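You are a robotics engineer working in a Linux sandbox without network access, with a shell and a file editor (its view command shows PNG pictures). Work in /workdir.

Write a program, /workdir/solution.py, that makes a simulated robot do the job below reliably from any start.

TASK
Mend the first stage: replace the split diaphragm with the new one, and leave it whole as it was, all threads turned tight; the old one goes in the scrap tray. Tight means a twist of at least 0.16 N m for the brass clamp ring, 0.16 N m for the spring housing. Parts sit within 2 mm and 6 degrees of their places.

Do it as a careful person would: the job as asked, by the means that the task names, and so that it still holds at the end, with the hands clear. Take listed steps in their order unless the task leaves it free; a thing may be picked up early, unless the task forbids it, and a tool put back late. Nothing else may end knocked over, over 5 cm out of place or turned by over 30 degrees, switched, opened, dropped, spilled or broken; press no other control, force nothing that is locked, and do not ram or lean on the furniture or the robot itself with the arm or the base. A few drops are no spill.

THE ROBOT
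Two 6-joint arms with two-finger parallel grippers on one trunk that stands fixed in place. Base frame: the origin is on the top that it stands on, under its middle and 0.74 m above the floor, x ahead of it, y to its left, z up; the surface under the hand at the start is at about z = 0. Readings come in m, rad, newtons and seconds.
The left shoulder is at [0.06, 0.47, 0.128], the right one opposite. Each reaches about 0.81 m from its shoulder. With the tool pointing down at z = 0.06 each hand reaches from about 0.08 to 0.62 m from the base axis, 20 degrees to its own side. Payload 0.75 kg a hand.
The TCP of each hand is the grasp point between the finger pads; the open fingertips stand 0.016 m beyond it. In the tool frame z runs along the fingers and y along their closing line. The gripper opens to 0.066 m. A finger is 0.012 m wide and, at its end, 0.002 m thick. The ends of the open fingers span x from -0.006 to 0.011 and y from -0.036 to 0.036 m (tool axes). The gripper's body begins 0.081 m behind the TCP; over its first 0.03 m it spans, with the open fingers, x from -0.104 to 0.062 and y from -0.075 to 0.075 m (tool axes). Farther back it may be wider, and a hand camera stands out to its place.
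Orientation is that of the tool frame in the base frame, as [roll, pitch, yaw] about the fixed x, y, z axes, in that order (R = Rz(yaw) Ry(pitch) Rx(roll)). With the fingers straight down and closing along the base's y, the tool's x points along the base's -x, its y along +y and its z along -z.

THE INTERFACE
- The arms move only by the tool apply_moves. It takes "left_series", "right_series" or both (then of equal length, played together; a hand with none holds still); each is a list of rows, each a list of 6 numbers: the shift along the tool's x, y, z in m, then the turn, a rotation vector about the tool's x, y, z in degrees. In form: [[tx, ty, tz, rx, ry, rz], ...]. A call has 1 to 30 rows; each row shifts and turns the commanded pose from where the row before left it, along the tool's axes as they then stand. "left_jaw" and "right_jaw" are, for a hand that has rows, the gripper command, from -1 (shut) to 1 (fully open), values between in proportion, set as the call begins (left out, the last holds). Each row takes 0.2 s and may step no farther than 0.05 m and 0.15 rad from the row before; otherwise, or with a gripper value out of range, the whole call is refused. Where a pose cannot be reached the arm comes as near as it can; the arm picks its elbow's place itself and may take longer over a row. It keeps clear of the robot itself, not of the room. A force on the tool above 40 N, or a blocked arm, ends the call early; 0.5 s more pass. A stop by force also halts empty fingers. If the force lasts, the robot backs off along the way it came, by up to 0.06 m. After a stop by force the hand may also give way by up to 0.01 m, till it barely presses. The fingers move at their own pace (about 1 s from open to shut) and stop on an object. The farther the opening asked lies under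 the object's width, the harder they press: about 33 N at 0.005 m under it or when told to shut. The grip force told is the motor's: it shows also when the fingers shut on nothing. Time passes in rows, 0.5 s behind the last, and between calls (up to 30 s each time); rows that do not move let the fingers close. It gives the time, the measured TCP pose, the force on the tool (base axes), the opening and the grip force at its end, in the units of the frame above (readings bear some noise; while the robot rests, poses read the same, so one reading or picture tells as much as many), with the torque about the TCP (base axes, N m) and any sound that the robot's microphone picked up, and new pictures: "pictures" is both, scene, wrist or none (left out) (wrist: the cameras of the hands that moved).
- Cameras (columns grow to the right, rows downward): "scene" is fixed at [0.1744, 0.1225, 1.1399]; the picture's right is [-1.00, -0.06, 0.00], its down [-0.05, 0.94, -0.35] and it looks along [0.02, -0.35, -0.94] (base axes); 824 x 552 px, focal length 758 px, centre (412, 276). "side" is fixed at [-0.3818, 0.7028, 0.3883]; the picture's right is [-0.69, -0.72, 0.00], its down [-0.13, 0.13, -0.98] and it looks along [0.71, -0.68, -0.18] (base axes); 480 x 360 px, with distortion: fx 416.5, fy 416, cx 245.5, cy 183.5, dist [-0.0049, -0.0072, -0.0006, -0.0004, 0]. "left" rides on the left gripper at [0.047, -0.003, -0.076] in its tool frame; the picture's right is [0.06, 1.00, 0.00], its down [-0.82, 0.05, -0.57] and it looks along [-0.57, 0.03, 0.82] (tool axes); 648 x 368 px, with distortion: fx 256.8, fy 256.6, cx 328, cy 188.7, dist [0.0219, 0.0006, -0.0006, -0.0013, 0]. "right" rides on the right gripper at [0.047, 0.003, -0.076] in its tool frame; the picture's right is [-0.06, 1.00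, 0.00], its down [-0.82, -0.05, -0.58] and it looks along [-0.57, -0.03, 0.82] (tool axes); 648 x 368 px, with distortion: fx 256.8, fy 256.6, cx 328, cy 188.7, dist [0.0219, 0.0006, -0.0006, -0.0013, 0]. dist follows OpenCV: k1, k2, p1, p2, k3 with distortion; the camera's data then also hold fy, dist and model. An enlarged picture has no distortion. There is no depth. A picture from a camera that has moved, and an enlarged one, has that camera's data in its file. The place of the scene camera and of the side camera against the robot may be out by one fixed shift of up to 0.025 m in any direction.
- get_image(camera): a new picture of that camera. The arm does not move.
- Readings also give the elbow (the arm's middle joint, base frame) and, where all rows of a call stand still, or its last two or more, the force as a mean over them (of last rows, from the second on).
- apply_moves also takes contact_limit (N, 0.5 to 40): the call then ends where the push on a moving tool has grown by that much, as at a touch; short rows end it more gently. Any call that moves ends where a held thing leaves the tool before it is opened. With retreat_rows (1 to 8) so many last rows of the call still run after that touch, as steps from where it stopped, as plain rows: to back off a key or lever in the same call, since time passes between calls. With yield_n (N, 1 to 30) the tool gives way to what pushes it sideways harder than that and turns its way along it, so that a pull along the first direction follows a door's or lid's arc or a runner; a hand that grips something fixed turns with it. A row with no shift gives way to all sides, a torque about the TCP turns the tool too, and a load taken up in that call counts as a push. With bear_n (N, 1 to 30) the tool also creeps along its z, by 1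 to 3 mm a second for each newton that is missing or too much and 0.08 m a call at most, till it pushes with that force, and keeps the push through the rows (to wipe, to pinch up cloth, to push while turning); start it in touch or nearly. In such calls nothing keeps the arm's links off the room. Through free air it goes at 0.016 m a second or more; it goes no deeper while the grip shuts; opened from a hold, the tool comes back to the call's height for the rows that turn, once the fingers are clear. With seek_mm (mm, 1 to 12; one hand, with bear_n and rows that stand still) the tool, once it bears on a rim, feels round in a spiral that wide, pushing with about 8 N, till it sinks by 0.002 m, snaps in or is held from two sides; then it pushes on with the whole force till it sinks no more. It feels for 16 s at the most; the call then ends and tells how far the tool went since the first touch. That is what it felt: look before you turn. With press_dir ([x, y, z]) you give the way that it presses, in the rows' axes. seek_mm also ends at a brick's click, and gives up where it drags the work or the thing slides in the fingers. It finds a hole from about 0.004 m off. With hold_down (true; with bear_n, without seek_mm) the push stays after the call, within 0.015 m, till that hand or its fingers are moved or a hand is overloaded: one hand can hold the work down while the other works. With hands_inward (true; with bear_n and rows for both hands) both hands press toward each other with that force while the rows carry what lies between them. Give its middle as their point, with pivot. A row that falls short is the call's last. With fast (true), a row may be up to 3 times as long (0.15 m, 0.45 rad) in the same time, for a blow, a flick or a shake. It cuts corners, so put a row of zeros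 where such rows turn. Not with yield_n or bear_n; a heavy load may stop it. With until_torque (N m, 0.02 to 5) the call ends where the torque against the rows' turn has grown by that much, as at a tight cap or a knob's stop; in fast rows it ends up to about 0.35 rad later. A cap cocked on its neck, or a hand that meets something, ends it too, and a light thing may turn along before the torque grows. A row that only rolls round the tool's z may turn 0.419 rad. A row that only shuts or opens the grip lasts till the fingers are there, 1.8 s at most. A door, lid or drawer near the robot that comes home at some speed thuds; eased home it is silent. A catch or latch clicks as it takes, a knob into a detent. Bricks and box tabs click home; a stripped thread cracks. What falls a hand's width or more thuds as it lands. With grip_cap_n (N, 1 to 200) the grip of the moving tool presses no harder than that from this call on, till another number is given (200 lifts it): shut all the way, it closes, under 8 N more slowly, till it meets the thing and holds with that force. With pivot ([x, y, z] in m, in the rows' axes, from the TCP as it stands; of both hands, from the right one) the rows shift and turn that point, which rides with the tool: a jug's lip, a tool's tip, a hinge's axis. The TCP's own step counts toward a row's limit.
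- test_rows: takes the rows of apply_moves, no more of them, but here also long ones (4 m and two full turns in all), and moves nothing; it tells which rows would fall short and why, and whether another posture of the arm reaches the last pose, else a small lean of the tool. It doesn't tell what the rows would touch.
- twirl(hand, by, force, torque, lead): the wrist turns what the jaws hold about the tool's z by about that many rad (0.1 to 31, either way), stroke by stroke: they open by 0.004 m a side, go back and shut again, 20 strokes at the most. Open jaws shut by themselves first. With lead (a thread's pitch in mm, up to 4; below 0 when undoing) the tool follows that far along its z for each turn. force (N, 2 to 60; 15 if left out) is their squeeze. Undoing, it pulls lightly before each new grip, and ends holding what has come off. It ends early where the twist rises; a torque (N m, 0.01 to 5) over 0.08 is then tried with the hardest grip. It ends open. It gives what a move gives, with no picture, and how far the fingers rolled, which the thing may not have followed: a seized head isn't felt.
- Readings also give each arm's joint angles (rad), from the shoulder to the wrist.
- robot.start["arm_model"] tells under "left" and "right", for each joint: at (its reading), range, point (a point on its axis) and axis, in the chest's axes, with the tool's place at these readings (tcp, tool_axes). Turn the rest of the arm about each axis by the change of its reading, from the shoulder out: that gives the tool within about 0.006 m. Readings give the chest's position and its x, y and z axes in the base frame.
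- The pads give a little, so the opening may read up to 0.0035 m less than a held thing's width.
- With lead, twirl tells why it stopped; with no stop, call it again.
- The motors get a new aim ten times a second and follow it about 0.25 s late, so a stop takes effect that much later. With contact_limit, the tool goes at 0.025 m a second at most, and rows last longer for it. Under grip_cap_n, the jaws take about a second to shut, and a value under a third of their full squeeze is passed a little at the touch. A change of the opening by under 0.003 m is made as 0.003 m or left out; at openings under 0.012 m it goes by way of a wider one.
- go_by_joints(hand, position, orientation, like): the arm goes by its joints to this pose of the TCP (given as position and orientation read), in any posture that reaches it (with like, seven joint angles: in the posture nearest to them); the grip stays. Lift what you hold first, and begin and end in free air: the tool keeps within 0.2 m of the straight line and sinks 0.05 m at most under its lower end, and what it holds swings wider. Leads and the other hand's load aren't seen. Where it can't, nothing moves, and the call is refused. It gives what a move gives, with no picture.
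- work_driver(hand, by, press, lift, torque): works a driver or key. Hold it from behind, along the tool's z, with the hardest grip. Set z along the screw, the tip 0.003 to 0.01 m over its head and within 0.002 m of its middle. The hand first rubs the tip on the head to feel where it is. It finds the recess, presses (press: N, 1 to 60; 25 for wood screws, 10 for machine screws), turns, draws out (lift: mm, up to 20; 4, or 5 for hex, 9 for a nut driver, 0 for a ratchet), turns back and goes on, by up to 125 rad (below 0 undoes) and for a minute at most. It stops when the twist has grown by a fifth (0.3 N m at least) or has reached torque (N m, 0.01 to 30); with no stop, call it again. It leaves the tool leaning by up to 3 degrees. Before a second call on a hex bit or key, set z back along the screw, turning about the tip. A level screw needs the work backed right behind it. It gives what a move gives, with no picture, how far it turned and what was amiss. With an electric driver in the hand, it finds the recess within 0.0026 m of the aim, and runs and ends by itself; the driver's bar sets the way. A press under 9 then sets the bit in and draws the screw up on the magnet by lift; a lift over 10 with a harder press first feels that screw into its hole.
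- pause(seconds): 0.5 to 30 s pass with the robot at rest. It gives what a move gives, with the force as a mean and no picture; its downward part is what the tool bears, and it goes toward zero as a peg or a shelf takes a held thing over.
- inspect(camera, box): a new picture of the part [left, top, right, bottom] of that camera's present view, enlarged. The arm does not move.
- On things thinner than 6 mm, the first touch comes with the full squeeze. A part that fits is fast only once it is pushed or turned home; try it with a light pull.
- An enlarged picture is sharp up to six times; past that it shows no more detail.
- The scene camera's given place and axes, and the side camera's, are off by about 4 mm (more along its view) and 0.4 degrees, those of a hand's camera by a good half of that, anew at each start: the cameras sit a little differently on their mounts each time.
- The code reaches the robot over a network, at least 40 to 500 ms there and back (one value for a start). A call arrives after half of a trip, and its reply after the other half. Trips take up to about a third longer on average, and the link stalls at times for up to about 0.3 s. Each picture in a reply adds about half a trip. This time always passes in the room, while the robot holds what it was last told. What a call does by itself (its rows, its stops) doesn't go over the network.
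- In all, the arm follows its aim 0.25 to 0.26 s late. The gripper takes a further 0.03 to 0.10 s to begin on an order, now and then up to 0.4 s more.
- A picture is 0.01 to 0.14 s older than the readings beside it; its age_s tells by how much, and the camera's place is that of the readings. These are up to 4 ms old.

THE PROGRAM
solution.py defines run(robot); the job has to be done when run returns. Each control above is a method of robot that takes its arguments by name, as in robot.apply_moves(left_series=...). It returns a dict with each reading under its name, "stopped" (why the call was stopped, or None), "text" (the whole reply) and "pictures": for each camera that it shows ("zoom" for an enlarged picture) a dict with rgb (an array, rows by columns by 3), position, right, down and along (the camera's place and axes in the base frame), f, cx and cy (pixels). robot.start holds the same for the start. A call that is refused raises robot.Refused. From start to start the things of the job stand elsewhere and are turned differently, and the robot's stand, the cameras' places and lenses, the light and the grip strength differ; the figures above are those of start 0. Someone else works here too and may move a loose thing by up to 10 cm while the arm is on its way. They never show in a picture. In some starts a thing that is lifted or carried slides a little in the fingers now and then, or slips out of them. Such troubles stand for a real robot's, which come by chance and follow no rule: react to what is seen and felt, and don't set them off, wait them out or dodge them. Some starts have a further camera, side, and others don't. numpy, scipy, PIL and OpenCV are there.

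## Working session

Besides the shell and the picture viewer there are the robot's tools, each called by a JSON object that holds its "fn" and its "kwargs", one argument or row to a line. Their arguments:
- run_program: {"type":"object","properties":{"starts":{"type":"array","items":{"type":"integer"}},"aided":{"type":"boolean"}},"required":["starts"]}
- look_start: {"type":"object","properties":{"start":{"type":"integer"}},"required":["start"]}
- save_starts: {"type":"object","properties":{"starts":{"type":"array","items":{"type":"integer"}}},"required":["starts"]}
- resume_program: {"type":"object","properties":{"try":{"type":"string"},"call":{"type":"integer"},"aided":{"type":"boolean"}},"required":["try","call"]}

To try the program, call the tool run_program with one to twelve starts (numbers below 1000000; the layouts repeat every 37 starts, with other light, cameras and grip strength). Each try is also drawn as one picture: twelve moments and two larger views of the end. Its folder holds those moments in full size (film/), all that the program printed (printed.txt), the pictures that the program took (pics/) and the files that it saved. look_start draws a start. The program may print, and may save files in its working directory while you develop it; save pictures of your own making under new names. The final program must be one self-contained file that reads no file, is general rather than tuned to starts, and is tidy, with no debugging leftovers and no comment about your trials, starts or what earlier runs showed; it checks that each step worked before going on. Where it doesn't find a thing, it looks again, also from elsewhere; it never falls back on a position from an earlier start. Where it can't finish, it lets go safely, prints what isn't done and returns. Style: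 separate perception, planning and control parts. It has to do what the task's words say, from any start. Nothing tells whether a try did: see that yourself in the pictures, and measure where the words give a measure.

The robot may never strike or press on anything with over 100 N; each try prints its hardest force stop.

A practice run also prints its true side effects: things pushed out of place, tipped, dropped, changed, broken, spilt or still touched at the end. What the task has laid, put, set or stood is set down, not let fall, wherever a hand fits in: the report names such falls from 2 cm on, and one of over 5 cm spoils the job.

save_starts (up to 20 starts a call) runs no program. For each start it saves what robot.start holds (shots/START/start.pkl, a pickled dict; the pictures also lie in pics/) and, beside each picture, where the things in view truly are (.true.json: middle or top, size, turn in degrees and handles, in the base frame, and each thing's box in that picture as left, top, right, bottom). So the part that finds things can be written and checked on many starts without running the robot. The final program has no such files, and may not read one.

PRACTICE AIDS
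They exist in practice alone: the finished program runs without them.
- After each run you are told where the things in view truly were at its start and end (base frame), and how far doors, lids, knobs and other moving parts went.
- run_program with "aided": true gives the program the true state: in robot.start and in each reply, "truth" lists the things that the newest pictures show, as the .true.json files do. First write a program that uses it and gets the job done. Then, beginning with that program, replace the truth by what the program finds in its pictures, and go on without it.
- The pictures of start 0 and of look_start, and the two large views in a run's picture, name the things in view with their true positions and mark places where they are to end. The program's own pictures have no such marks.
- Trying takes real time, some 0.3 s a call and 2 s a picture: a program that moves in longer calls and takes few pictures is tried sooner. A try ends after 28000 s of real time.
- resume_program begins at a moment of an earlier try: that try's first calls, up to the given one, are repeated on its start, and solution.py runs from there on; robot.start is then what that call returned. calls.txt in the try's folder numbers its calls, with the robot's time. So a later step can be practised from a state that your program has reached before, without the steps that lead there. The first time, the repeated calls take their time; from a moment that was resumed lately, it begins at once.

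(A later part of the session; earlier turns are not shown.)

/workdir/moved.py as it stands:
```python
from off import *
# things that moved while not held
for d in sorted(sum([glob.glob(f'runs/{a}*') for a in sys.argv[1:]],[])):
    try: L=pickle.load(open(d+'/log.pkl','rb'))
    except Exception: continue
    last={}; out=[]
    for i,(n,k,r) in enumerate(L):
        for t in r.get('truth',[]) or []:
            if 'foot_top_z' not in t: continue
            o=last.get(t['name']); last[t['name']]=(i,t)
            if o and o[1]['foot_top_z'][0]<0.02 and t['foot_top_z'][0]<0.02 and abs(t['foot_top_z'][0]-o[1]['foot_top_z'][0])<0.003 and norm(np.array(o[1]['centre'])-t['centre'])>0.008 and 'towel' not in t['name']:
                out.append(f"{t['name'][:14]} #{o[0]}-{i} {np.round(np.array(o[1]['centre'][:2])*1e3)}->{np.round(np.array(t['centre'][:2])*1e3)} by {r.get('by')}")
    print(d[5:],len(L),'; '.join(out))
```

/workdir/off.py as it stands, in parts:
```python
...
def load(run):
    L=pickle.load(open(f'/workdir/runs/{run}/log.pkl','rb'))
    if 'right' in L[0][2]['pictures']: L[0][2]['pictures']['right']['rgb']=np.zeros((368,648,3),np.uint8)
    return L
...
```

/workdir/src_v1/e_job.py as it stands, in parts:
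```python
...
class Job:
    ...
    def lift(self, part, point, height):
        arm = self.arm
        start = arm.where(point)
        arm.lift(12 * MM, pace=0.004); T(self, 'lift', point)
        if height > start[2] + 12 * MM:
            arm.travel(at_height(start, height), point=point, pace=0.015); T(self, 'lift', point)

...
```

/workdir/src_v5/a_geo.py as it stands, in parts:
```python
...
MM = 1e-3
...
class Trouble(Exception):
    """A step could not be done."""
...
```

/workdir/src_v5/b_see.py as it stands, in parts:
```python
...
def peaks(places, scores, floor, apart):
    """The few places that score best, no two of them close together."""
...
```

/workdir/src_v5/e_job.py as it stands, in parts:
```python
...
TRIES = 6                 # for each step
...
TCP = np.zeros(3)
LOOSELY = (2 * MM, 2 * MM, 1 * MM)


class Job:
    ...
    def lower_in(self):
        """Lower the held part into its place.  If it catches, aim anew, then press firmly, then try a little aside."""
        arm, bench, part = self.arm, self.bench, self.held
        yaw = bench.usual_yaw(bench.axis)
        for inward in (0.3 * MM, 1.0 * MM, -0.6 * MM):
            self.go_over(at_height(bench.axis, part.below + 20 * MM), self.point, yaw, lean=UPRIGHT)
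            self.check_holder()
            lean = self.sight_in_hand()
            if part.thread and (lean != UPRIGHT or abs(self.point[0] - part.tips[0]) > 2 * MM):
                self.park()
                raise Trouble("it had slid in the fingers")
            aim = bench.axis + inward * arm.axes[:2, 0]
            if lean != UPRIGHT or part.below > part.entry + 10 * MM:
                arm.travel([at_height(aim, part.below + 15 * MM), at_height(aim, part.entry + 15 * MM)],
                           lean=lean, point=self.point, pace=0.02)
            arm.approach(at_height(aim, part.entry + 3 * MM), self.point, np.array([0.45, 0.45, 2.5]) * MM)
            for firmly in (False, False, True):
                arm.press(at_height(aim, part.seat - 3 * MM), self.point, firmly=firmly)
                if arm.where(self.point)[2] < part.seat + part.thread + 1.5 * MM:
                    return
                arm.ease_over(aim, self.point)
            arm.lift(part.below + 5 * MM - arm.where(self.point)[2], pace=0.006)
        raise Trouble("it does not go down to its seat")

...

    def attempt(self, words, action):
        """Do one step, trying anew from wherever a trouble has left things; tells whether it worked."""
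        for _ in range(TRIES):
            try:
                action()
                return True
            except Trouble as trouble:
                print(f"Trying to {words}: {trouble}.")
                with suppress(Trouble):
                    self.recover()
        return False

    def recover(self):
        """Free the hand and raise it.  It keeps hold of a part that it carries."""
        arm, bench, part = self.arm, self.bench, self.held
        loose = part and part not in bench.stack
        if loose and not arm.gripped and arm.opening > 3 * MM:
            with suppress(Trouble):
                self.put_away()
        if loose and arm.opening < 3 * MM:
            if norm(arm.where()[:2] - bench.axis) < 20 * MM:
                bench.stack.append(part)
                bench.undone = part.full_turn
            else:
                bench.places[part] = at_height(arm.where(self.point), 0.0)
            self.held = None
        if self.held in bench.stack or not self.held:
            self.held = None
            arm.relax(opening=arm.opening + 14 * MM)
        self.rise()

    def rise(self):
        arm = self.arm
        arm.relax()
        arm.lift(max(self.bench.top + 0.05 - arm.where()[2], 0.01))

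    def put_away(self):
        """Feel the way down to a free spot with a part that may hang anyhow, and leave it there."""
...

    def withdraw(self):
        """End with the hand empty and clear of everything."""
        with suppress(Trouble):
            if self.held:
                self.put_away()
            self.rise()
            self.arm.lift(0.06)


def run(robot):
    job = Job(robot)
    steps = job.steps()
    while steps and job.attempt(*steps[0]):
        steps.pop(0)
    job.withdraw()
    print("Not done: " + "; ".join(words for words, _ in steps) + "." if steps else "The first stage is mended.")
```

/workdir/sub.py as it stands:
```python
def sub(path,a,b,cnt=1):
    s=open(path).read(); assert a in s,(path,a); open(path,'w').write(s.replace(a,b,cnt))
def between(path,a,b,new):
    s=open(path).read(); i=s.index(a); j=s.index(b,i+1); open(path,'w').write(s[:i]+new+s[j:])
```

```bash
cd /workdir && cat hy.py; python3 hy.py 036; python3 moved.py 036 2>&1 | tail -20; grep -n "Trying to" -B45 runs/036_start91/out.txt | cut -c1-190 | head -70
```

```text
from off import *
# holder motion by phase
for d in sorted(sum([glob.glob(f'runs/{a}*') for a in sys.argv[1:]],[])):
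    L=pickle.load(open(d+'/log.pkl','rb')); last=None; first=None; out=[]
    for i,(n,k,r) in enumerate(L):
        t=[t for t in r.get('truth',[]) or [] if t['name']=='first stage body']
        if not t: continue
        t=t[0]; first=first or t
        if last and abs(t['yaw']-last['yaw'])>=2: out.append(f"#{i} {r['by'].split('.')[-2][:4]} {t['yaw']-last['yaw']:+.0f} T{r.get('right_torque',[0,0,0])[2]}")
        last=t
    if first: print(d[5:],f"total {last['yaw']-first['yaw']:+.0f} deg {norm(np.array(last['centre'])-first['centre'])*1e3:.0f}mm |",'; '.join(out),'| stops',[r['right_torque'][2] for n,k,r in L if r.get('stopped') and 'torque' in r['stopped']], 'loosen',[r['right_torque'][2] for n,k,r in L if n=='apply_moves' and r['by'].endswith('unscrew.roll') and len(k['right_series'])==6 and 'until_torque' not in k])
036_start37 total +1 deg 2mm |  | stops [-0.3, -0.24] loosen [-0.17, -0.3]
036_start49 total +1 deg 2mm |  | stops [-0.27, -0.24] loosen [-0.18, -0.3]
036_start74 total +2 deg 3mm |  | stops [-0.32, -0.28] loosen [-0.16, -0.27]
036_start75 total +0 deg 1mm |  | stops [-0.13, -0.27] loosen [-0.24, -0.24]
036_start86 total +4 deg 6mm | #142 unsc +2 T-0.02 | stops [-0.24, -0.37] loosen [-0.23, -0.22]
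036_start87 total +0 deg 1mm |  | stops [-0.23, -0.37] loosen [-0.19, -0.23]
036_start88 total +0 deg 0mm |  | stops [-0.24, -0.3] loosen [-0.26, -0.21]
036_start89 total +0 deg 0mm |  | stops [-0.24, -0.23] loosen [-0.19, -0.22]
036_start90 total +0 deg 0mm |  | stops [-0.25, -0.27] loosen [-0.18, -0.23]
036_start91 total +0 deg 0mm |  | stops [-0.25, -0.32] loosen [-0.17, -0.19]
036_start92 total +1 deg 1mm |  | stops [-0.31, -0.29] loosen [-0.27, -0.19]
036_start93 total +0 deg 0mm |  | stops [-0.37, -0.33] loosen [-0.18, -0.23]
036_start37 498 
036_start49 492 
036_start74 479 
036_start75 488 
036_start86 494 
036_start87 510 
036_start88 456 
036_start89 493 
036_start90 477 
036_start91 533 white thrust r #183-251 [ 132. -210.]->[ 191. -234.] by search.look_round.look
036_start92 492 brass clamp ri #243-244 [ 203. -158.]->[ 141. -144.] by hover.go_over.travel
036_start93 471 
236-#232 lower_in.approach.step t=310 p=[ 273.5 -313.4   93. ] tilt=[-0.1 -0.8] j6=0.01 F=[1, 0, 4] Tz=0.01 w=8.0 
237-#233 lower_in.press.step t=311 p=[ 272.7 -313.7   90.8] tilt=[-0.  -0.8] j6=0.02 F=[0, 0, 4] Tz=-0.02 w=8.0 
238-#234 lower_in.press.step t=312 p=[ 274.1 -312.9   88.3] tilt=[-0.  -0.8] j6=0.01 F=[0, 0, 4] Tz=-0.02 w=8.0 
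239-#235 lower_in.press.step t=313 p=[ 273.2 -313.6   85.4] tilt=[-0.  -0.8] j6=0.01 F=[2, 3, 8] Tz=-0.02 w=8.0 
240-#236 lower_in.press.step t=314 p=[ 273.3 -313.5   85.3] tilt=[ 0.  -0.9] j6=0.01 F=[0, -2, 11] Tz=0.02 w=8.0 
241-#237 put_on.let_go.relax t=315 p=[ 273.5 -313.4   85.2] tilt=[ 0.1 -1. ] j6=0.01 F=[4, 2, 2] Tz=-0.01 w=7.6 
242-#238 put_on.let_go.set_jaws t=317 p=[ 273.6 -313.5   85.3] tilt=[ 0. -1.] j6=0.02 F=[0, -1, 0] Tz=0.0 w=21.7 
243-#239 put_on.let_go.lift t=318 tips=[ 277.5 -310.2  114.1] tilt=[ 0.2 -1.2] j6=0.02 F=[1, 0, -6] Tz=0.04 w=21.7 
244-#240 put_on.let_go.set_jaws t=320 tips=[ 277.5 -309.9  114.4] tilt=[ 0.3 -1.3] j6=0.02 F=[-3, -2, -1] Tz=0.05 w=66.1 
245-  #241 holder [ 273.4 -313. ] 4.384 n=82
246-  #242 fit seated.sight_on_body.sight new diaphrag d=[ 0.1 -0.2 -0.2] at [ 273.5 -313.2   84.8] tilt=[ 0.1 -0. ] share=0.90 | new [264, -314, 85] y11 t0 ; first [264, -313, 0] y-109 t0
247-== mark 242 stage stage 8
248-#244 hover.go_over.travel t=322 tips=[ 276.4 -308.8  160.6] tilt=[ 0.1 -0.4] j6=0.01 F=[-1, 0, -6] Tz=-0.01 w=66.1 
249-#245 hover.go_over.travel t=325 tips=[ 142.4 -209.4   19.4] tilt=[-0.6  0.1] j6=0.00 F=[0, 2, 5] Tz=0.0 w=66.1 
250-  #246 fit pick.locate.sight thrust ring d=[-5.1 -0.   0. ] at [ 135.7 -209.8   -0. ] tilt=[-0.  0.] share=0.01 | first [264, -313, 0] y-109 t0
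251-#247 look_round.go_over.travel t=327 tips=[ 143.1 -206.9  163.3] tilt=[-0.2 -0. ] j6=-0.01 F=[0, 0, -6] Tz=0.0 w=66.1 
252-#248 look_round.go_over.travel t=330 tips=[ 272.8 -134.3  243.4] tilt=[-0.2 -3.6] j6=1.03 F=[-5, -8, -7] Tz=-0.02 w=66.1 
253-  #249 outline [[0.318, -0.135, 4.68]] | scrap [308, -137, 0] y-93 t0 ; first [264, -313, 0] y-109 t0 ; spring [201, -70, 0] y159 t0
254-#250 look_round.go_over.travel t=333 tips=[ 262.5 -210.6  246.1] tilt=[ 0.7 30.7] j6=0.79 F=[0, 2, 3] Tz=-0.11 w=66.1 
255-  #251 standing [[201.0, -232.0, 0.0], [137.0, -280.0, 0.0], [105.0, -278.0, 0.0]]
256-  #252 fit locate.search.sight thrust ring d=[ 0.1 -1.2 -0.3] at [ 200.8 -233.    -0.3] tilt=[-0.1 -0.2] share=0.60 | white [191, -234, 0] y-73 t0 ; first [264, -313, 0] y-109 t0
257-  #253 fit locate.search.sight thrust ring d=[1.  4.3 0.2] at [ 137.7 -275.5    0.2] tilt=[-0.   0.2] share=0.18 | first [264, -313, 0] y-109 t0
258-  #254 fit locate.search.sight thrust ring d=[ 3.3  0.8 -0.2] at [ 108.1 -277.    -0.2] tilt=[ 0.1 -0.2] share=0.24 | first [264, -313, 0] y-109 t0
259-#256 hover.go_over.travel t=341 tips=[ 197.1 -232.1   18.7] tilt=[-11.   -9.3] j6=-0.87 F=[0, 2, 4] Tz=-0.08 w=66.1 
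260-  #257 fit pick.locate.sight thrust ring d=[-0.7 -0.6  0.6] at [ 200.1 -233.6    0.2] tilt=[0.  0.1] share=0.82 | white [191, -234, 0] y-73 t0 ; first [264, -313, 0] y-109 t0
261-#258 pick.grip.travel t=342 tips=[ 197.3 -231.3   10.9] tilt=[-11.3  -9. ] j6=-0.87 F=[0, 0, 3] Tz=-0.05 w=39.1 
262-#259 grip.approach.step t=343 tips=[ 198.6 -231.     8.2] tilt=[-11.4  -8.9] j6=-0.87 F=[-1, -1, 3] Tz=-0.09 w=39.1 
263-#260 grip.approach.step t=344 tips=[ 198.7 -230.2    6.4] tilt=[-11.2  -9. ] j6=-0.86 F=[1, 1, 5] Tz=-0.04 w=39.1 
264-#261 grip.approach.step t=345 tips=[ 197.9 -231.2    4.4] tilt=[-11.2  -8.9] j6=-0.86 F=[2, 1, 5] Tz=-0.08 w=39.1 
265-#262 grip.shut.set_jaws t=346 tips=[ 197.9 -231.2    3.9] tilt=[-11.3  -8.9] j6=-0.86 F=[0, 2, 8] Tz=-0.11 w=24.7 
266-#263 put_on.pick.lift t=348 p=[ 199.9 -232.5   12.8] tilt=[-11.1  -9.2] j6=-0.87 F=[0, -1, -7] Tz=0.07 w=24.7 
267-#264 put_away.rise.relax t=348 p=[ 200.  -232.3   13.2] tilt=[-11.1  -9.2] j6=-0.87 F=[1, 0, -2] Tz=0.06 w=24.7 
268-#265 put_away.rise.lift t=351 p=[ 199.  -232.1  128. ] tilt=[-11.   -9.2] j6=-0.98 F=[0, 0, -5] Tz=0.02 w=24.7 
269-#266 pick.put_away.travel t=354 p=[ 140.2 -208.7   13.2] tilt=[-0.2  0.1] j6=-0.01 F=[1, 2, 5] Tz=0.05 w=24.7 
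270-#267 put_away.press.step t=355 p=[ 140.3 -209.    10.2] tilt=[-0.2  0.1] j6=-0.01 F=[1, 2, 4] Tz=0.03 w=24.7 
271-#268 put_away.press.step t=356 p=[ 140.2 -208.8    7.2] tilt=[-0.2  0.2] j6=-0.01 F=[0, 1, 3] Tz=0.04 w=24.7 
272-#269 put_away.press.step t=357 p=[ 140.2 -209.1    4.7] tilt=[-0.2  0.1] j6=-0.01 F=[0, 2, 5] Tz=-0.01 w=24.7 
273-#270 put_away.press.step t=358 p=[ 140.9 -208.3    2. ] tilt=[-0.1  0.1] j6=-0.02 F=[-1, 2, 7] Tz=0.0 w=24.7 
274-#271 put_away.press.step t=359 p=[ 141.  -207.4    0.9] tilt=[0.2 0. ] j6=-0.02 F=[1, 3, 8] Tz=0.04 w=24.7 
275-#272 put_away.press.step t=360 p=[ 141.4 -207.1   -0.4] tilt=[0.2 0.1] j6=-0.02 F=[1, 2, 12] Tz=0.07 w=24.3 
276-#273 put_away.press.step t=361 p=[ 141.3 -206.9   -0.7] tilt=[ 0.6 -0. ] j6=-0.02 F=[2, 4, 21] Tz=0.01 w=24.3 
277-#274 put_away.let_go.relax t=362 p=[ 141.6 -206.9   -0.7] tilt=[0.6 0. ] j6=-0.02 F=[0, 3, -1] Tz=0.0 w=24.7 
278-#275 put_away.let_go.set_jaws t=362 p=[ 142.  -207.3   -0.6] tilt=[ 0.6 -0.1] j6=-0.01 F=[0, 2, -2] Tz=-0.05 w=38.8 
279-#276 put_away.let_go.lift t=364 tips=[ 142.7 -205.1   21.1] tilt=[ 0.5 -0.2] j6=-0.01 F=[1, 0, -6] Tz=-0.03 w=38.8 
280-#277 put_away.let_go.set_jaws t=366 tips=[ 143.1 -205.1   21.4] tilt=[ 0.6 -0.4] j6=-0.00 F=[0, 2, 1] Tz=0.01 w=65.7 
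281:Trying to fit the thrust ring: it first had to be stood where the upright hand can take it.
```

```bash
cd /workdir && grep -n "MOVED first" -B32 -A6 runs/036_start86/out.txt | cut -c1-200
```

```text
116-#111 set_down.let_go.set_jaws t=162 p=[ 171.  -160.     0.5] tilt=[-0.  0.] j6=-0.00 F=[1, 1, -1] Tz=0.0 w=24.5 
117-#112 set_down.let_go.lift t=163 tips=[ 172.  -157.    30.6] tilt=[-0.4  0.2] j6=-0.01 F=[0, 0, -6] Tz=0.03 w=24.5 
118-#113 set_down.let_go.set_jaws t=165 tips=[ 172.4 -156.6   32. ] tilt=[-0.2  0. ] j6=-0.00 F=[1, 2, -5] Tz=0.0 w=66.0 
119-  #114 fit park.set_down.sight spring pad d=[0.1 0.  0.7] at [ 170.7 -159.8    1.1] tilt=[ 0.1 -0.2] share=0.59 | black [170, -154, 0] y-34 t0 ; first [269, -308, 0] y-68 t0
120-== mark 114 stage stage 4
121-#115 hover.go_over.travel t=167 tips=[ 169.4 -155.7  160.8] tilt=[0.1 0.1] j6=-0.01 F=[1, 1, -6] Tz=-0.03 w=66.0 
122-#116 hover.go_over.travel t=170 tips=[ 269.1 -316.7  119.1] tilt=[ 0.7 -0.1] j6=-0.02 F=[0, 0, 5] Tz=-0.01 w=66.0 
123-  #117 holder [ 266.1 -316. ] 1.942 n=72
124-  #118 fit locate.sight_on_body.sight clamp ring d=[ 0.1 -0.1 -0.5] at [ 266.2 -316.1   81.5] tilt=[-0.2  0.1] share=0.83 | brass [269, -308, 82] y-68 t0 ; first [269, -308, 0] y-68 t0
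125-#119 pick.grip.travel t=172 tips=[ 266.3 -313.2   92.8] tilt=[ 0.2 -0. ] j6=0.00 F=[0, 0, 5] Tz=0.02 w=52.1 
126-#120 grip.approach.step t=173 tips=[ 267.  -315.8   90.2] tilt=[0.2 0. ] j6=-0.00 F=[1, 1, 5] Tz=-0.02 w=52.1 
127-#121 grip.approach.step t=175 tips=[ 267.7 -315.1   86.7] tilt=[ 0.2 -0.1] j6=-0.00 F=[1, -1, 6] Tz=0.04 w=52.1 
128-#122 grip.approach.step t=176 tips=[ 267.  -315.8   84.7] tilt=[ 0.2 -0. ] j6=-0.01 F=[1, -1, 5] Tz=0.05 w=52.1 
129-#123 pick.grip.relax t=177 tips=[ 266.7 -315.6   84.6] tilt=[0.1 0.1] j6=-0.00 F=[1, 2, 1] Tz=-0.05 w=38.2 
130-#124 pick.unscrew.roll t=179 p=[ 265.5 -316.8   81.9] tilt=[-0.1  0.1] j6=-0.28 F=[2, 2, 0] Tz=-0.22 w=37.7 
131-#125 pick.unscrew.roll t=181 p=[ 267.4 -315.2   82.6] tilt=[-0.  0.] j6=-2.89 F=[-1, 1, -5] Tz=-0.03 w=37.7 
132-#126 unscrew.regrip.relax t=182 p=[ 266.7 -314.5   82.8] tilt=[-0.2 -0.1] j6=-2.88 F=[0, 0, -2] Tz=-0.01 w=49.7 
133-#127 unscrew.regrip.roll t=186 tips=[ 265.9 -314.3   85.8] tilt=[-0.2 -0.2] j6=2.88 F=[0, 0, -2] Tz=0.0 w=49.7 
134-  #128 fit unscrew.regrip.sight clamp ring d=[-0.9 -0.6  0.1] at [ 266.4 -315.9   82.8] tilt=[0.2 0.1] share=0.83 | brass [269, -308, 83] y93 t0 ; first [269, -308, 0] y-68 t0
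135-#129 grip.approach.step t=188 tips=[ 266.  -314.7   86. ] tilt=[-0.3 -0.1] j6=2.88 F=[4, 4, -2] Tz=-0.04 w=49.7 
136-#130 grip.approach.step t=189 tips=[ 266.7 -316.3   86. ] tilt=[-0.3 -0.1] j6=2.88 F=[5, 5, -1] Tz=-0.06 w=49.7 
137-#131 regrip.grip.relax t=190 tips=[ 265.9 -316.1   86. ] tilt=[-0.1  0.1] j6=2.87 F=[0, 2, -1] Tz=-0.06 w=37.9 
138-#132 pick.unscrew.roll t=193 p=[ 266.2 -315.9   83.9] tilt=[-0.1  0.1] j6=-2.87 F=[-1, 1, -1] Tz=-0.07 w=37.9 
139-#133 unscrew.regrip.relax t=195 p=[ 266.1 -316.4   84. ] tilt=[-0.2  0.2] j6=-2.87 F=[0, 0, -2] Tz=0.05 w=49.9 
140-#134 unscrew.regrip.roll t=199 tips=[ 266.4 -316.7   87.4] tilt=[-0.1  0.2] j6=2.87 F=[1, 0, -2] Tz=-0.01 w=49.9 
141-  #135 fit unscrew.regrip.sight clamp ring d=[ 0.  -0.1 -0. ] at [ 266.2 -316.    84.1] tilt=[0.3 0.1] share=0.83 | brass [269, -308, 84] y63 t0 ; first [269, -308, 0] y-68 t0
142-#136 regrip.grip.relax t=200 tips=[ 266.  -316.5   87.5] tilt=[-0.   0.3] j6=2.87 F=[2, 4, -2] Tz=-0.05 w=38.2 
143-#137 pick.unscrew.roll t=205 p=[ 266.1 -315.6   84.9] tilt=[0.1 0.6] j6=-2.88 F=[0, 4, 0] Tz=-0.08 w=38.2 
144-#138 unscrew.regrip.relax t=206 p=[ 266.6 -317.2   85.3] tilt=[-0.   0.6] j6=-2.88 F=[-2, -2, -4] Tz=0.0 w=50.2 
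145-#139 unscrew.regrip.roll t=210 tips=[ 265.5 -317.4   89.3] tilt=[-0.   0.7] j6=2.87 F=[1, 2, 0] Tz=0.01 w=50.2 
146-  #140 fit unscrew.regrip.sight clamp ring d=[-0.1 -0.3 -0.1] at [ 266.  -315.9   85.4] tilt=[0.1 0.1] share=0.78 | brass [268, -308, 86] y32 t0 ; first [268, -308, 0] y-67 t0
147-#141 regrip.grip.relax t=212 tips=[ 264.8 -317.3   89.2] tilt=[0.1 1. ] j6=2.87 F=[-1, 3, -4] Tz=-0.06 w=37.9 
148:!! #142 MOVED first stage body [0.268, -0.308, 0.045] -67.0 -> [0.265, -0.308, 0.045] -65.0
149-#142 pick.unscrew.roll t=216 p=[ 263.1 -315.7   86.5] tilt=[0.1 1.7] j6=-2.87 F=[-3, 5, 3] Tz=-0.02 w=37.9 
150-#143 unscrew.comes_off.lift t=217 p=[ 263.9 -318.8   90.1] tilt=[-0.6  1.7] j6=-2.88 F=[3, 2, -6] Tz=-0.03 w=37.9 
151-#144 take_off.pick.lift t=218 p=[ 263.  -320.4  102.7] tilt=[-0.8  1.9] j6=-2.88 F=[2, 1, -8] Tz=-0.02 w=37.9 
152-#145 take_off.pick.travel t=220 p=[ 263.4 -318.7  113.6] tilt=[0. 0.] j6=-2.87 F=[2, 1, -7] Tz=-0.02 w=37.9 
153-#146 set_down.go_over.travel t=224 p=[ 172.2 -109.8   21.3] tilt=[-0.5 -0.5] j6=0.00 F=[2, 1, 3] Tz=-0.01 w=37.9 
154-  #147 fit set_down.sight_in_hand.fit_best clamp ring d=[ 0.1 -0.8 -0.9] at [ 172.2 -110.6   21.9] tilt=[-2.6 -0.9] share=0.79 | brass [170, -104, 19] y-127 t2 ; first [265, -308, 0] y-65 t0
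```

```bash
cd /workdir && for d in runs/02[0-9]_* runs/030_* runs/036_*; do if [ -f $d/out.txt ]; then n=$(grep -c "== mark.*stage stage" $d/out.txt); t=$(grep -h "Trying to\|left the tool" $d/out.txt | cut -c1-110 | sed 's/ p=.*//' | head -3 | tr '\n' '|'); [ -n "$t" ] && echo "$d $n $t"; fi; done | grep -v "^runs/024\|^runs/029" | cut -c1-330
```

```text
runs/022_start13 13 #408 insert.go_over.travel t=572|
runs/027_start10 13 Trying to fit the clamp ring: the arm stopped: stopped in row 2 (right hand): the force on the tool passed its|Trying to fit the clamp ring: it had slid in the fingers.|#458 lower_in.go_over.travel t=675|
runs/027_start12 13 Trying to fit the clamp ring: it had slid in the fingers.|
runs/028_start13 13 Trying to take off the spring pad: it is not to be seen between the fingers.|
runs/028_start15 13 Trying to fit the clamp ring: it had slid in the fingers.|
runs/028_start16 13 Trying to fit the spring housing: it is not to be seen between the fingers.|
runs/028_start17 13 Trying to fit the spring housing: the hand does not come to rest where it should.|
runs/028_start18 13 #282 lower_in.go_over.travel t=417|Trying to fit the clamp ring: it slipped out of the fingers.|
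runs/028_start19 13 Trying to fit the clamp ring: it had slid in the fingers.|
runs/030_start37 13 #166 set_down.go_over.travel t=280|Trying to take off the thrust ring: it slipped out of the fingers.|#437 lower_in.go_over.travel t=706|
runs/030_start49 11 Trying to fit the spring pad: it is nowhere to be found standing within reach.|Trying to fit the spring pad: it is nowhere to be found standing within reach.|Trying to fit the spring pad: it is nowhere to be found standing within reach.|
runs/036_start37 13 Trying to fit the clamp ring: it had slid in the fingers.|
runs/036_start91 13 Trying to fit the thrust ring: it first had to be stood where the upright hand can take it.|
```

```bash
cd /workdir && grep -n "Trying to" -B28 -A3 runs/036_start37/out.txt | cut -c1-210
```

```text
280-#276 grip.approach.step t=445 tips=[ 171.1 -128.7    2.3] tilt=[-0.4  0.1] j6=0.03 F=[2, 2, 4] Tz=0.0 w=51.9 
281-#277 grip.approach.step t=446 tips=[ 170.9 -128.9    2. ] tilt=[-0.5  0.1] j6=0.03 F=[-1, 0, 1] Tz=0.02 w=51.9 
282-#278 grip.approach.step t=448 tips=[ 171.  -130.9    1.6] tilt=[-0.8  0.2] j6=0.03 F=[0, 0, -1] Tz=-0.01 w=51.9 
283-#279 grip.approach.step t=449 tips=[ 171.3 -130.6    1.2] tilt=[-0.6  0.1] j6=0.03 F=[1, 4, 3] Tz=0.01 w=51.9 
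284-#280 pick.grip.travel t=450 tips=[ 170.2 -128.4   12.5] tilt=[ 0.5 -0.1] j6=0.03 F=[2, 2, -6] Tz=-0.03 w=51.9 
285-#281 grip.approach.step t=452 tips=[ 171.5 -130.6    7.5] tilt=[ 1.2 -0.3] j6=0.02 F=[2, 8, 0] Tz=-0.07 w=51.9 
286-#282 grip.approach.step t=454 tips=[ 171.3 -129.7    5.5] tilt=[ 1.9 -0.5] j6=0.03 F=[3, 4, 4] Tz=0.01 w=51.9 
287-#283 grip.approach.step t=456 tips=[ 171.  -130.6    2.2] tilt=[ 2.1 -0.6] j6=0.02 F=[2, 3, 5] Tz=-0.02 w=51.9 
288-#284 grip.approach.step t=457 tips=[ 171.  -130.8    1.4] tilt=[ 2.  -0.6] j6=0.02 F=[1, 1, 4] Tz=-0.06 w=51.9 
289-#285 grip.approach.step t=458 tips=[ 170.8 -130.9    0.3] tilt=[ 2.  -0.6] j6=0.03 F=[1, 0, 4] Tz=-0.01 w=51.9 
290-#286 grip.approach.step t=460 tips=[ 170.8 -130.     1.9] tilt=[ 1.7 -0.5] j6=0.03 F=[-2, -10, -2] Tz=0.02 w=51.9 
291-#287 pick.grip.relax t=461 tips=[ 170.8 -129.7    2.1] tilt=[ 1.7 -0.6] j6=0.03 F=[-2, -2, 0] Tz=0.05 w=37.6 
292-#288 put_on.pick.lift t=463 p=[ 170.6 -130.     8.8] tilt=[ 1.5 -0.5] j6=0.03 F=[-1, -2, -7] Tz=0.02 w=37.6 
293-#289 lower_in.go_over.travel t=465 p=[ 168.4 -129.9  118.3] tilt=[-0.1  0.1] j6=0.03 F=[0, -2, -7] Tz=0.03 w=37.6 
294-#290 lower_in.go_over.travel t=468 p=[ 271.1 -312.2  120.5] tilt=[ 0.7 -0.7] j6=0.02 F=[6, 5, 0] Tz=0.0 w=37.6 
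295-  #291 holder [ 272.4 -312.7] 1.168 n=66
296-  #292 fit lower_in.sight_in_hand.fit_best clamp ring d=[-0.6 -0.5 -1.6] at [ 270.5 -312.9  120.5] tilt=[-0.3  1.3] share=0.74 | brass [270, -317, 120] y148 t1 ; first [271, -317, 0] y-114 t0
297-#293 set_down.go_over.travel t=473 p=[ 171.7 -131.1   21.7] tilt=[-0.8  0. ] j6=0.03 F=[0, 2, 4] Tz=-0.03 w=37.6 
298-  #294 fit set_down.sight_in_hand.fit_best clamp ring d=[ 0.4 -0.1 -1.4] at [ 172.1 -131.2   21.8] tilt=[-2.8  1. ] share=0.81 | brass [174, -135, 21] y-177 t3 ; first [271, -317, 0] y-114 t0
299-#295 park.set_down.travel t=475 p=[ 172.  -129.8    4.8] tilt=[ 2.3 -0.9] j6=0.03 F=[1, 3, 3] Tz=-0.03 w=37.6 
300-#296 set_down.press.step t=477 p=[ 171.9 -130.     2.8] tilt=[ 2.3 -0.9] j6=0.03 F=[1, 2, 4] Tz=-0.01 w=37.6 
301-#297 set_down.press.step t=478 p=[ 171.9 -129.9    0.1] tilt=[ 2.2 -0.8] j6=0.03 F=[0, 0, 3] Tz=-0.05 w=37.6 
302-#298 set_down.press.step t=479 p=[ 171.9 -129.8   -0.4] tilt=[ 2.2 -0.8] j6=0.03 F=[0, -2, 9] Tz=-0.03 w=37.6 
303-#299 set_down.let_go.relax t=480 p=[ 171.9 -129.9   -0.4] tilt=[ 2.1 -0.8] j6=0.03 F=[-2, -4, -3] Tz=0.01 w=37.6 
304-#300 set_down.let_go.set_jaws t=482 p=[ 171.9 -130.1   -0.4] tilt=[ 2.1 -0.8] j6=0.03 F=[-2, 0, 0] Tz=-0.01 w=51.7 
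305-#301 set_down.let_go.lift t=484 tips=[ 171.8 -128.9   27.6] tilt=[ 1.9 -0.7] j6=0.03 F=[-1, -1, -7] Tz=0.02 w=51.7 
306-#302 set_down.let_go.set_jaws t=485 tips=[ 171.7 -129.    28.1] tilt=[ 1.9 -0.6] j6=0.03 F=[0, -1, -7] Tz=0.05 w=65.8 
307-  #303 fit park.set_down.sight clamp ring d=[ 0.8 -0.1 -0.2] at [ 172.6 -129.9   -0.7] tilt=[-0.2 -0.1] share=0.78 | brass [174, -134, 0] y-177 t0 ; first [271, -317, 0] y-114 t0
308:Trying to fit the clamp ring: it had slid in the fingers.
309-== mark 303 trouble stage 9
310-#304 recover.recover.relax t=487 tips=[ 172.8 -128.3   28.7] tilt=[ 2.1 -0.8] j6=0.03 F=[2, 6, 0] Tz=0.01 w=65.8 
311-#305 recover.rise.relax t=488 tips=[ 172.8 -128.3   28.7] tilt=[ 2.1 -0.8] j6=0.03 F=[2, 5, -1] Tz=-0.02 w=65.8 
```

```bash
cd /workdir && ls runs/036_start37 | grep -v "^c[0-9]\|^state" ; cat runs/036_start37/printed.txt | head -5; python3 - <<'E'
from sub import *
sub('src/e_job.py','raise Trouble("it had slid in the fingers")','raise Trouble("it does not hang true enough in the fingers for its thread")')
between('src/e_job.py',"    def attempt(self, words, action):","    def recover(self):",'''    def attempt(self, words, action):
        """Do one step, trying anew from wherever a trouble has left things; tells whether it worked."""
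        for _ in range(TRIES):
            try:
                action()
                return True
            except SETBACKS as trouble:
                print(f"Trying to {words}: {trouble}.")
                with suppress(*SETBACKS):
                    self.recover()
        return False

''')
between('src/e_job.py',"    def withdraw(self):","def run(robot):",'''    def withdraw(self):
        """End with the hand empty and clear of everything."""
        if self.held:
            self.put_away()
        self.rise()
        self.arm.lift(0.06)


''')
sub('src/e_job.py',"""    job.withdraw()
""","""    job.attempt("draw the hand back", job.withdraw)
""")
sub('src/e_job.py',"LOOSELY = (2 * MM, 2 * MM, 1 * MM)\n","LOOSELY = (2 * MM, 2 * MM, 1 * MM)\nSETBACKS = Trouble, ValueError  # the latter comes from a fit that has nothing to go by\n")
E
python3 - <<'E'
import numpy as np
exec(open('/workdir/src/a_geo.py').read()+open('/workdir/src/b_see.py').read())
p=np.zeros((0,3)); print(np.unique(np.floor(p/0.04),axis=0,return_inverse=True)[1].ravel(), peaks(p,np.zeros(0),0.5,1))
E
```

```text
calls.txt
film
film.png
fits.pkl
log.pkl
out.txt
pics
printed.txt
solution.py
[] []
```

```bash
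cd /workdir && grep -oh "sound[^|]*\|crack[^|]*\|click[^|]*\|thud[^|]*" runs/036_start*/out.txt runs/030_start*/out.txt | sort | uniq -c | sort -rn | head; ls pics | head -30; ls start0/pics
```

```text
      1 thud 
d.png
m.png
m2.png
000_left.json
000_left.png
000_right.json
000_right.png
000_scene.json
000_scene.png
000_side.json
000_side.png
```

View /workdir/runs/036_start91/film.png

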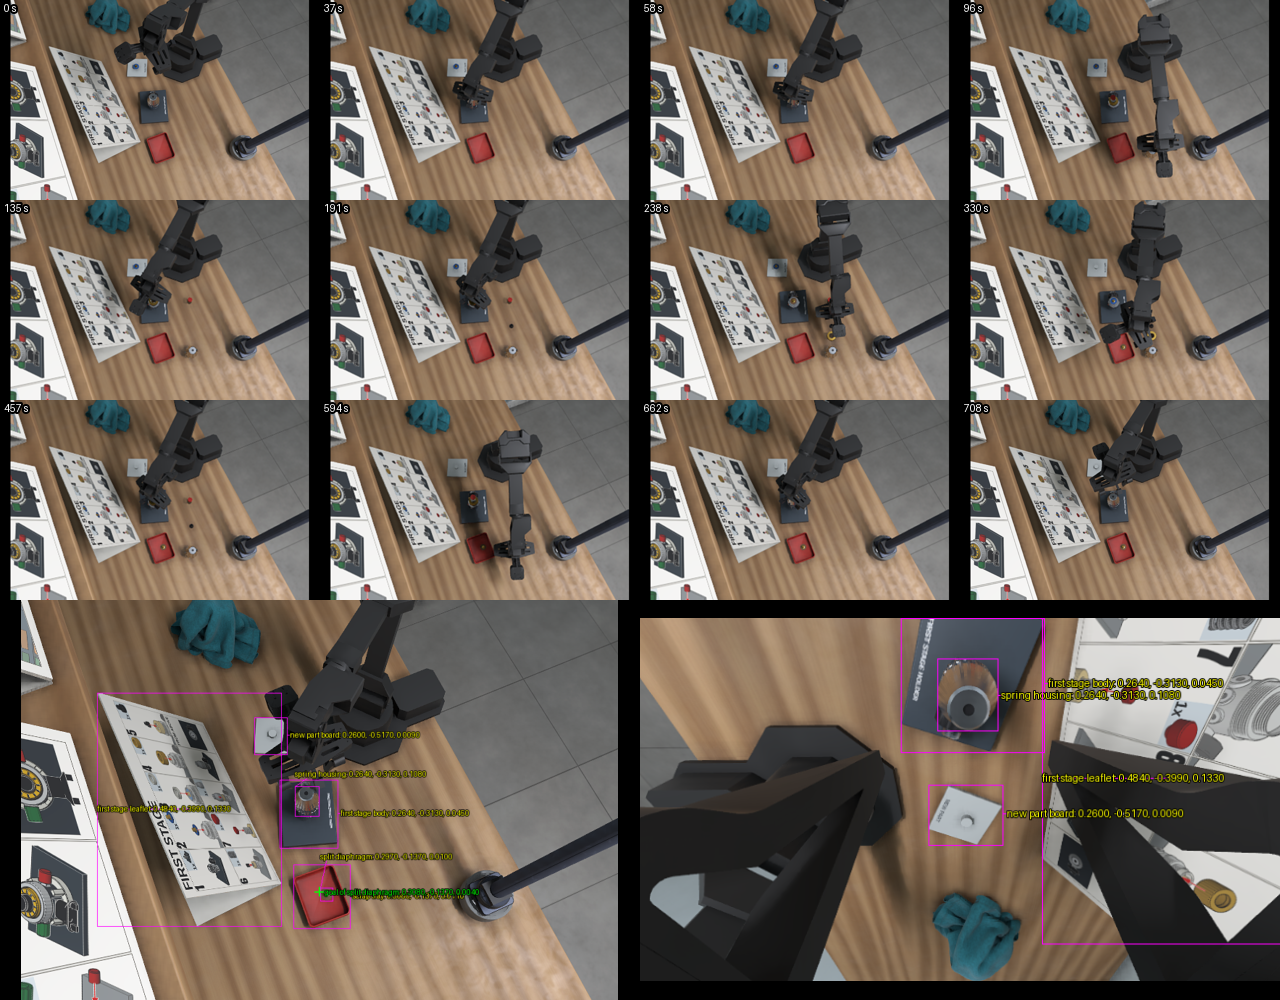

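```bash
cd /workdir && python3 - <<'E'
import json,glob,pickle
L=pickle.load(open('runs/036_start91/log.pkl','rb'))
for t in L[-1][2]['truth']:
    if any(k in t['name'] for k in('scrap','split','leaflet','housing')): print(t)
E
ls runs/036_start91/film | head -30
```

```text
{'name': 'spring housing', 'centre': [0.264, -0.313, 0.108], 'size': [0.048, 0.048, 0.071], 'yaw': 124.0, 'tilt': 0, 'foot_top_z': [0.072, 0.144]}
{'name': 'split diaphragm', 'centre': [0.297, -0.137, 0.01], 'size': [0.026, 0.026, 0.013], 'yaw': -51.0, 'tilt': 0, 'foot_top_z': [0.004, 0.017]}
{'name': 'reducer scrap', 'top': [0.308, -0.137, 0.004], 'size': [0.104, 0.084], 'yaw': -93.0}
{'name': 'first stage leaflet', 'centre': [0.484, -0.399, 0.133], 'size': [0.42, 0.193, 0.265], 'yaw': -87.0, 'tilt': 0, 'foot_top_z': [0.0, 0.265]}
{'name': 'scrap tray', 'centre': [0.308, -0.137, 0.011], 'size': [0.11, 0.09, 0.022], 'yaw': -93.0, 'tilt': 0, 'foot_top_z': [0.0, 0.022]}
00_0s.png
01_37s.png
02_58s.png
03_96s.png
04_135s.png
05_191s.png
06_238s.png
07_330s.png
08_457s.png
09_594s.png
10_662s.png
11_708s.png
```

```bash
cd /workdir && python3 - <<'E'
import pickle
for d in ('022_start13','027_start10','030_start37','028_start18'):
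    L=pickle.load(open(f'runs/{d}/log.pkl','rb'))
    ev=[i for i,(n,k,r) in enumerate(L) if r.get('stopped') and 'left the tool' in r['stopped']]
    for e in ev:
        print(d,e,L[e][2].get('by'),L[e][2]['right_position'],L[e][2]['stopped'][:40], len(L[e][1].get('right_series',[])))
    last={}
    for i,(n,k,r) in enumerate(L):
        for t in r.get('truth',[]) or []:
            if t['name'] in('spring housing','first stage body','scrap tray'): last[t['name']]=(i,t['centre'],t['tilt'],t['yaw'])
    print('   ',last)
E
ls runs | grep "^03[1-4]" | tr '\n' ' '; head -c 600 e23.py; echo; head -c 400 e22.py
```

```text
022_start13 408 insert.go_over.travel [0.1377, -0.1113, 0.1917] stopped in row 1 (right hand): the held  14
    {'first stage body': (410, [0.263, -0.349, 0.045], 0, -90.0), 'spring housing': (410, [0.143, 0.084, 0.023], 105, 171.0), 'scrap tray': (410, [0.309, -0.099, 0.011], 0, -85.0)}
027_start10 458 lower_in.go_over.travel [0.2145, -0.062, 0.1859] stopped in row 5 (right hand): the held  5
    {'first stage body': (544, [0.278, -0.309, 0.045], 0, -96.0), 'spring housing': (544, [0.055, -0.083, 0.023], 105, 38.0), 'scrap tray': (544, [0.306, -0.134, 0.011], 0, -91.0)}
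030_start37 166 set_down.go_over.travel [0.1485, -0.2099, 0.1222] stopped in row 9 (right hand): the held  13
030_start37 437 lower_in.go_over.travel [0.198, -0.0672, 0.19] stopped in row 5 (right hand): the held  5
    {'first stage body': (556, [0.272, -0.318, 0.045], 0, -115.0), 'spring housing': (556, [0.133, -0.16, 0.023], 105, 24.0), 'scrap tray': (556, [0.304, -0.118, 0.011], 0, -102.0)}
028_start18 282 lower_in.go_over.travel [0.2024, -0.1603, 0.1272] stopped in row 4 (right hand): the held  4
    {'first stage body': (486, [0.282, -0.325, 0.045], 0, -91.0), 'spring housing': (486, [0.282, -0.325, 0.108], 0, 145.0), 'scrap tray': (486, [0.313, -0.111, 0.011], 0, -77.0)}
031_start0 032_start0 032_start1 032_start2 032_start3 032_start4 032_start5 032_start6 032_start7 033_start0 033_start1 033_start2 033_start3 033_start4 033_start5 033_start6 033_start7 034_start0 034_start1 034_start2 034_start3 034_start4 034_start5 034_start6 034_start7 def rel(r):
    t=r.truth; return (t['spring housing']['yaw']-t['first stage body']['yaw']+180)%360-180, t['first stage body']['yaw']
def sweep(r,arm,total,step,tag):
    out=[]
    for k in range(int(round(abs(total)/step))):
        arm.roll(np.sign(total)*step,pace=1.0); arm._send([arm.command])
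        out.append(f"{arm.joints[5]:.2f}/{arm.reading['right_torque'][2]:+.2f}/{rel(r)[0]:.0f}")
        if abs(arm.reading['right_torque'][2])>0.45: break
    print('>>',tag,' '.join(out),'body',rel(r)[1])
def main(r):
    job=Job(r); r.job=job; job.stage=0; job.survey(); arm=job.arm; part=HOUSING

def main(r):
    job,d=restore(r); go_on(job,d['stage'])
```

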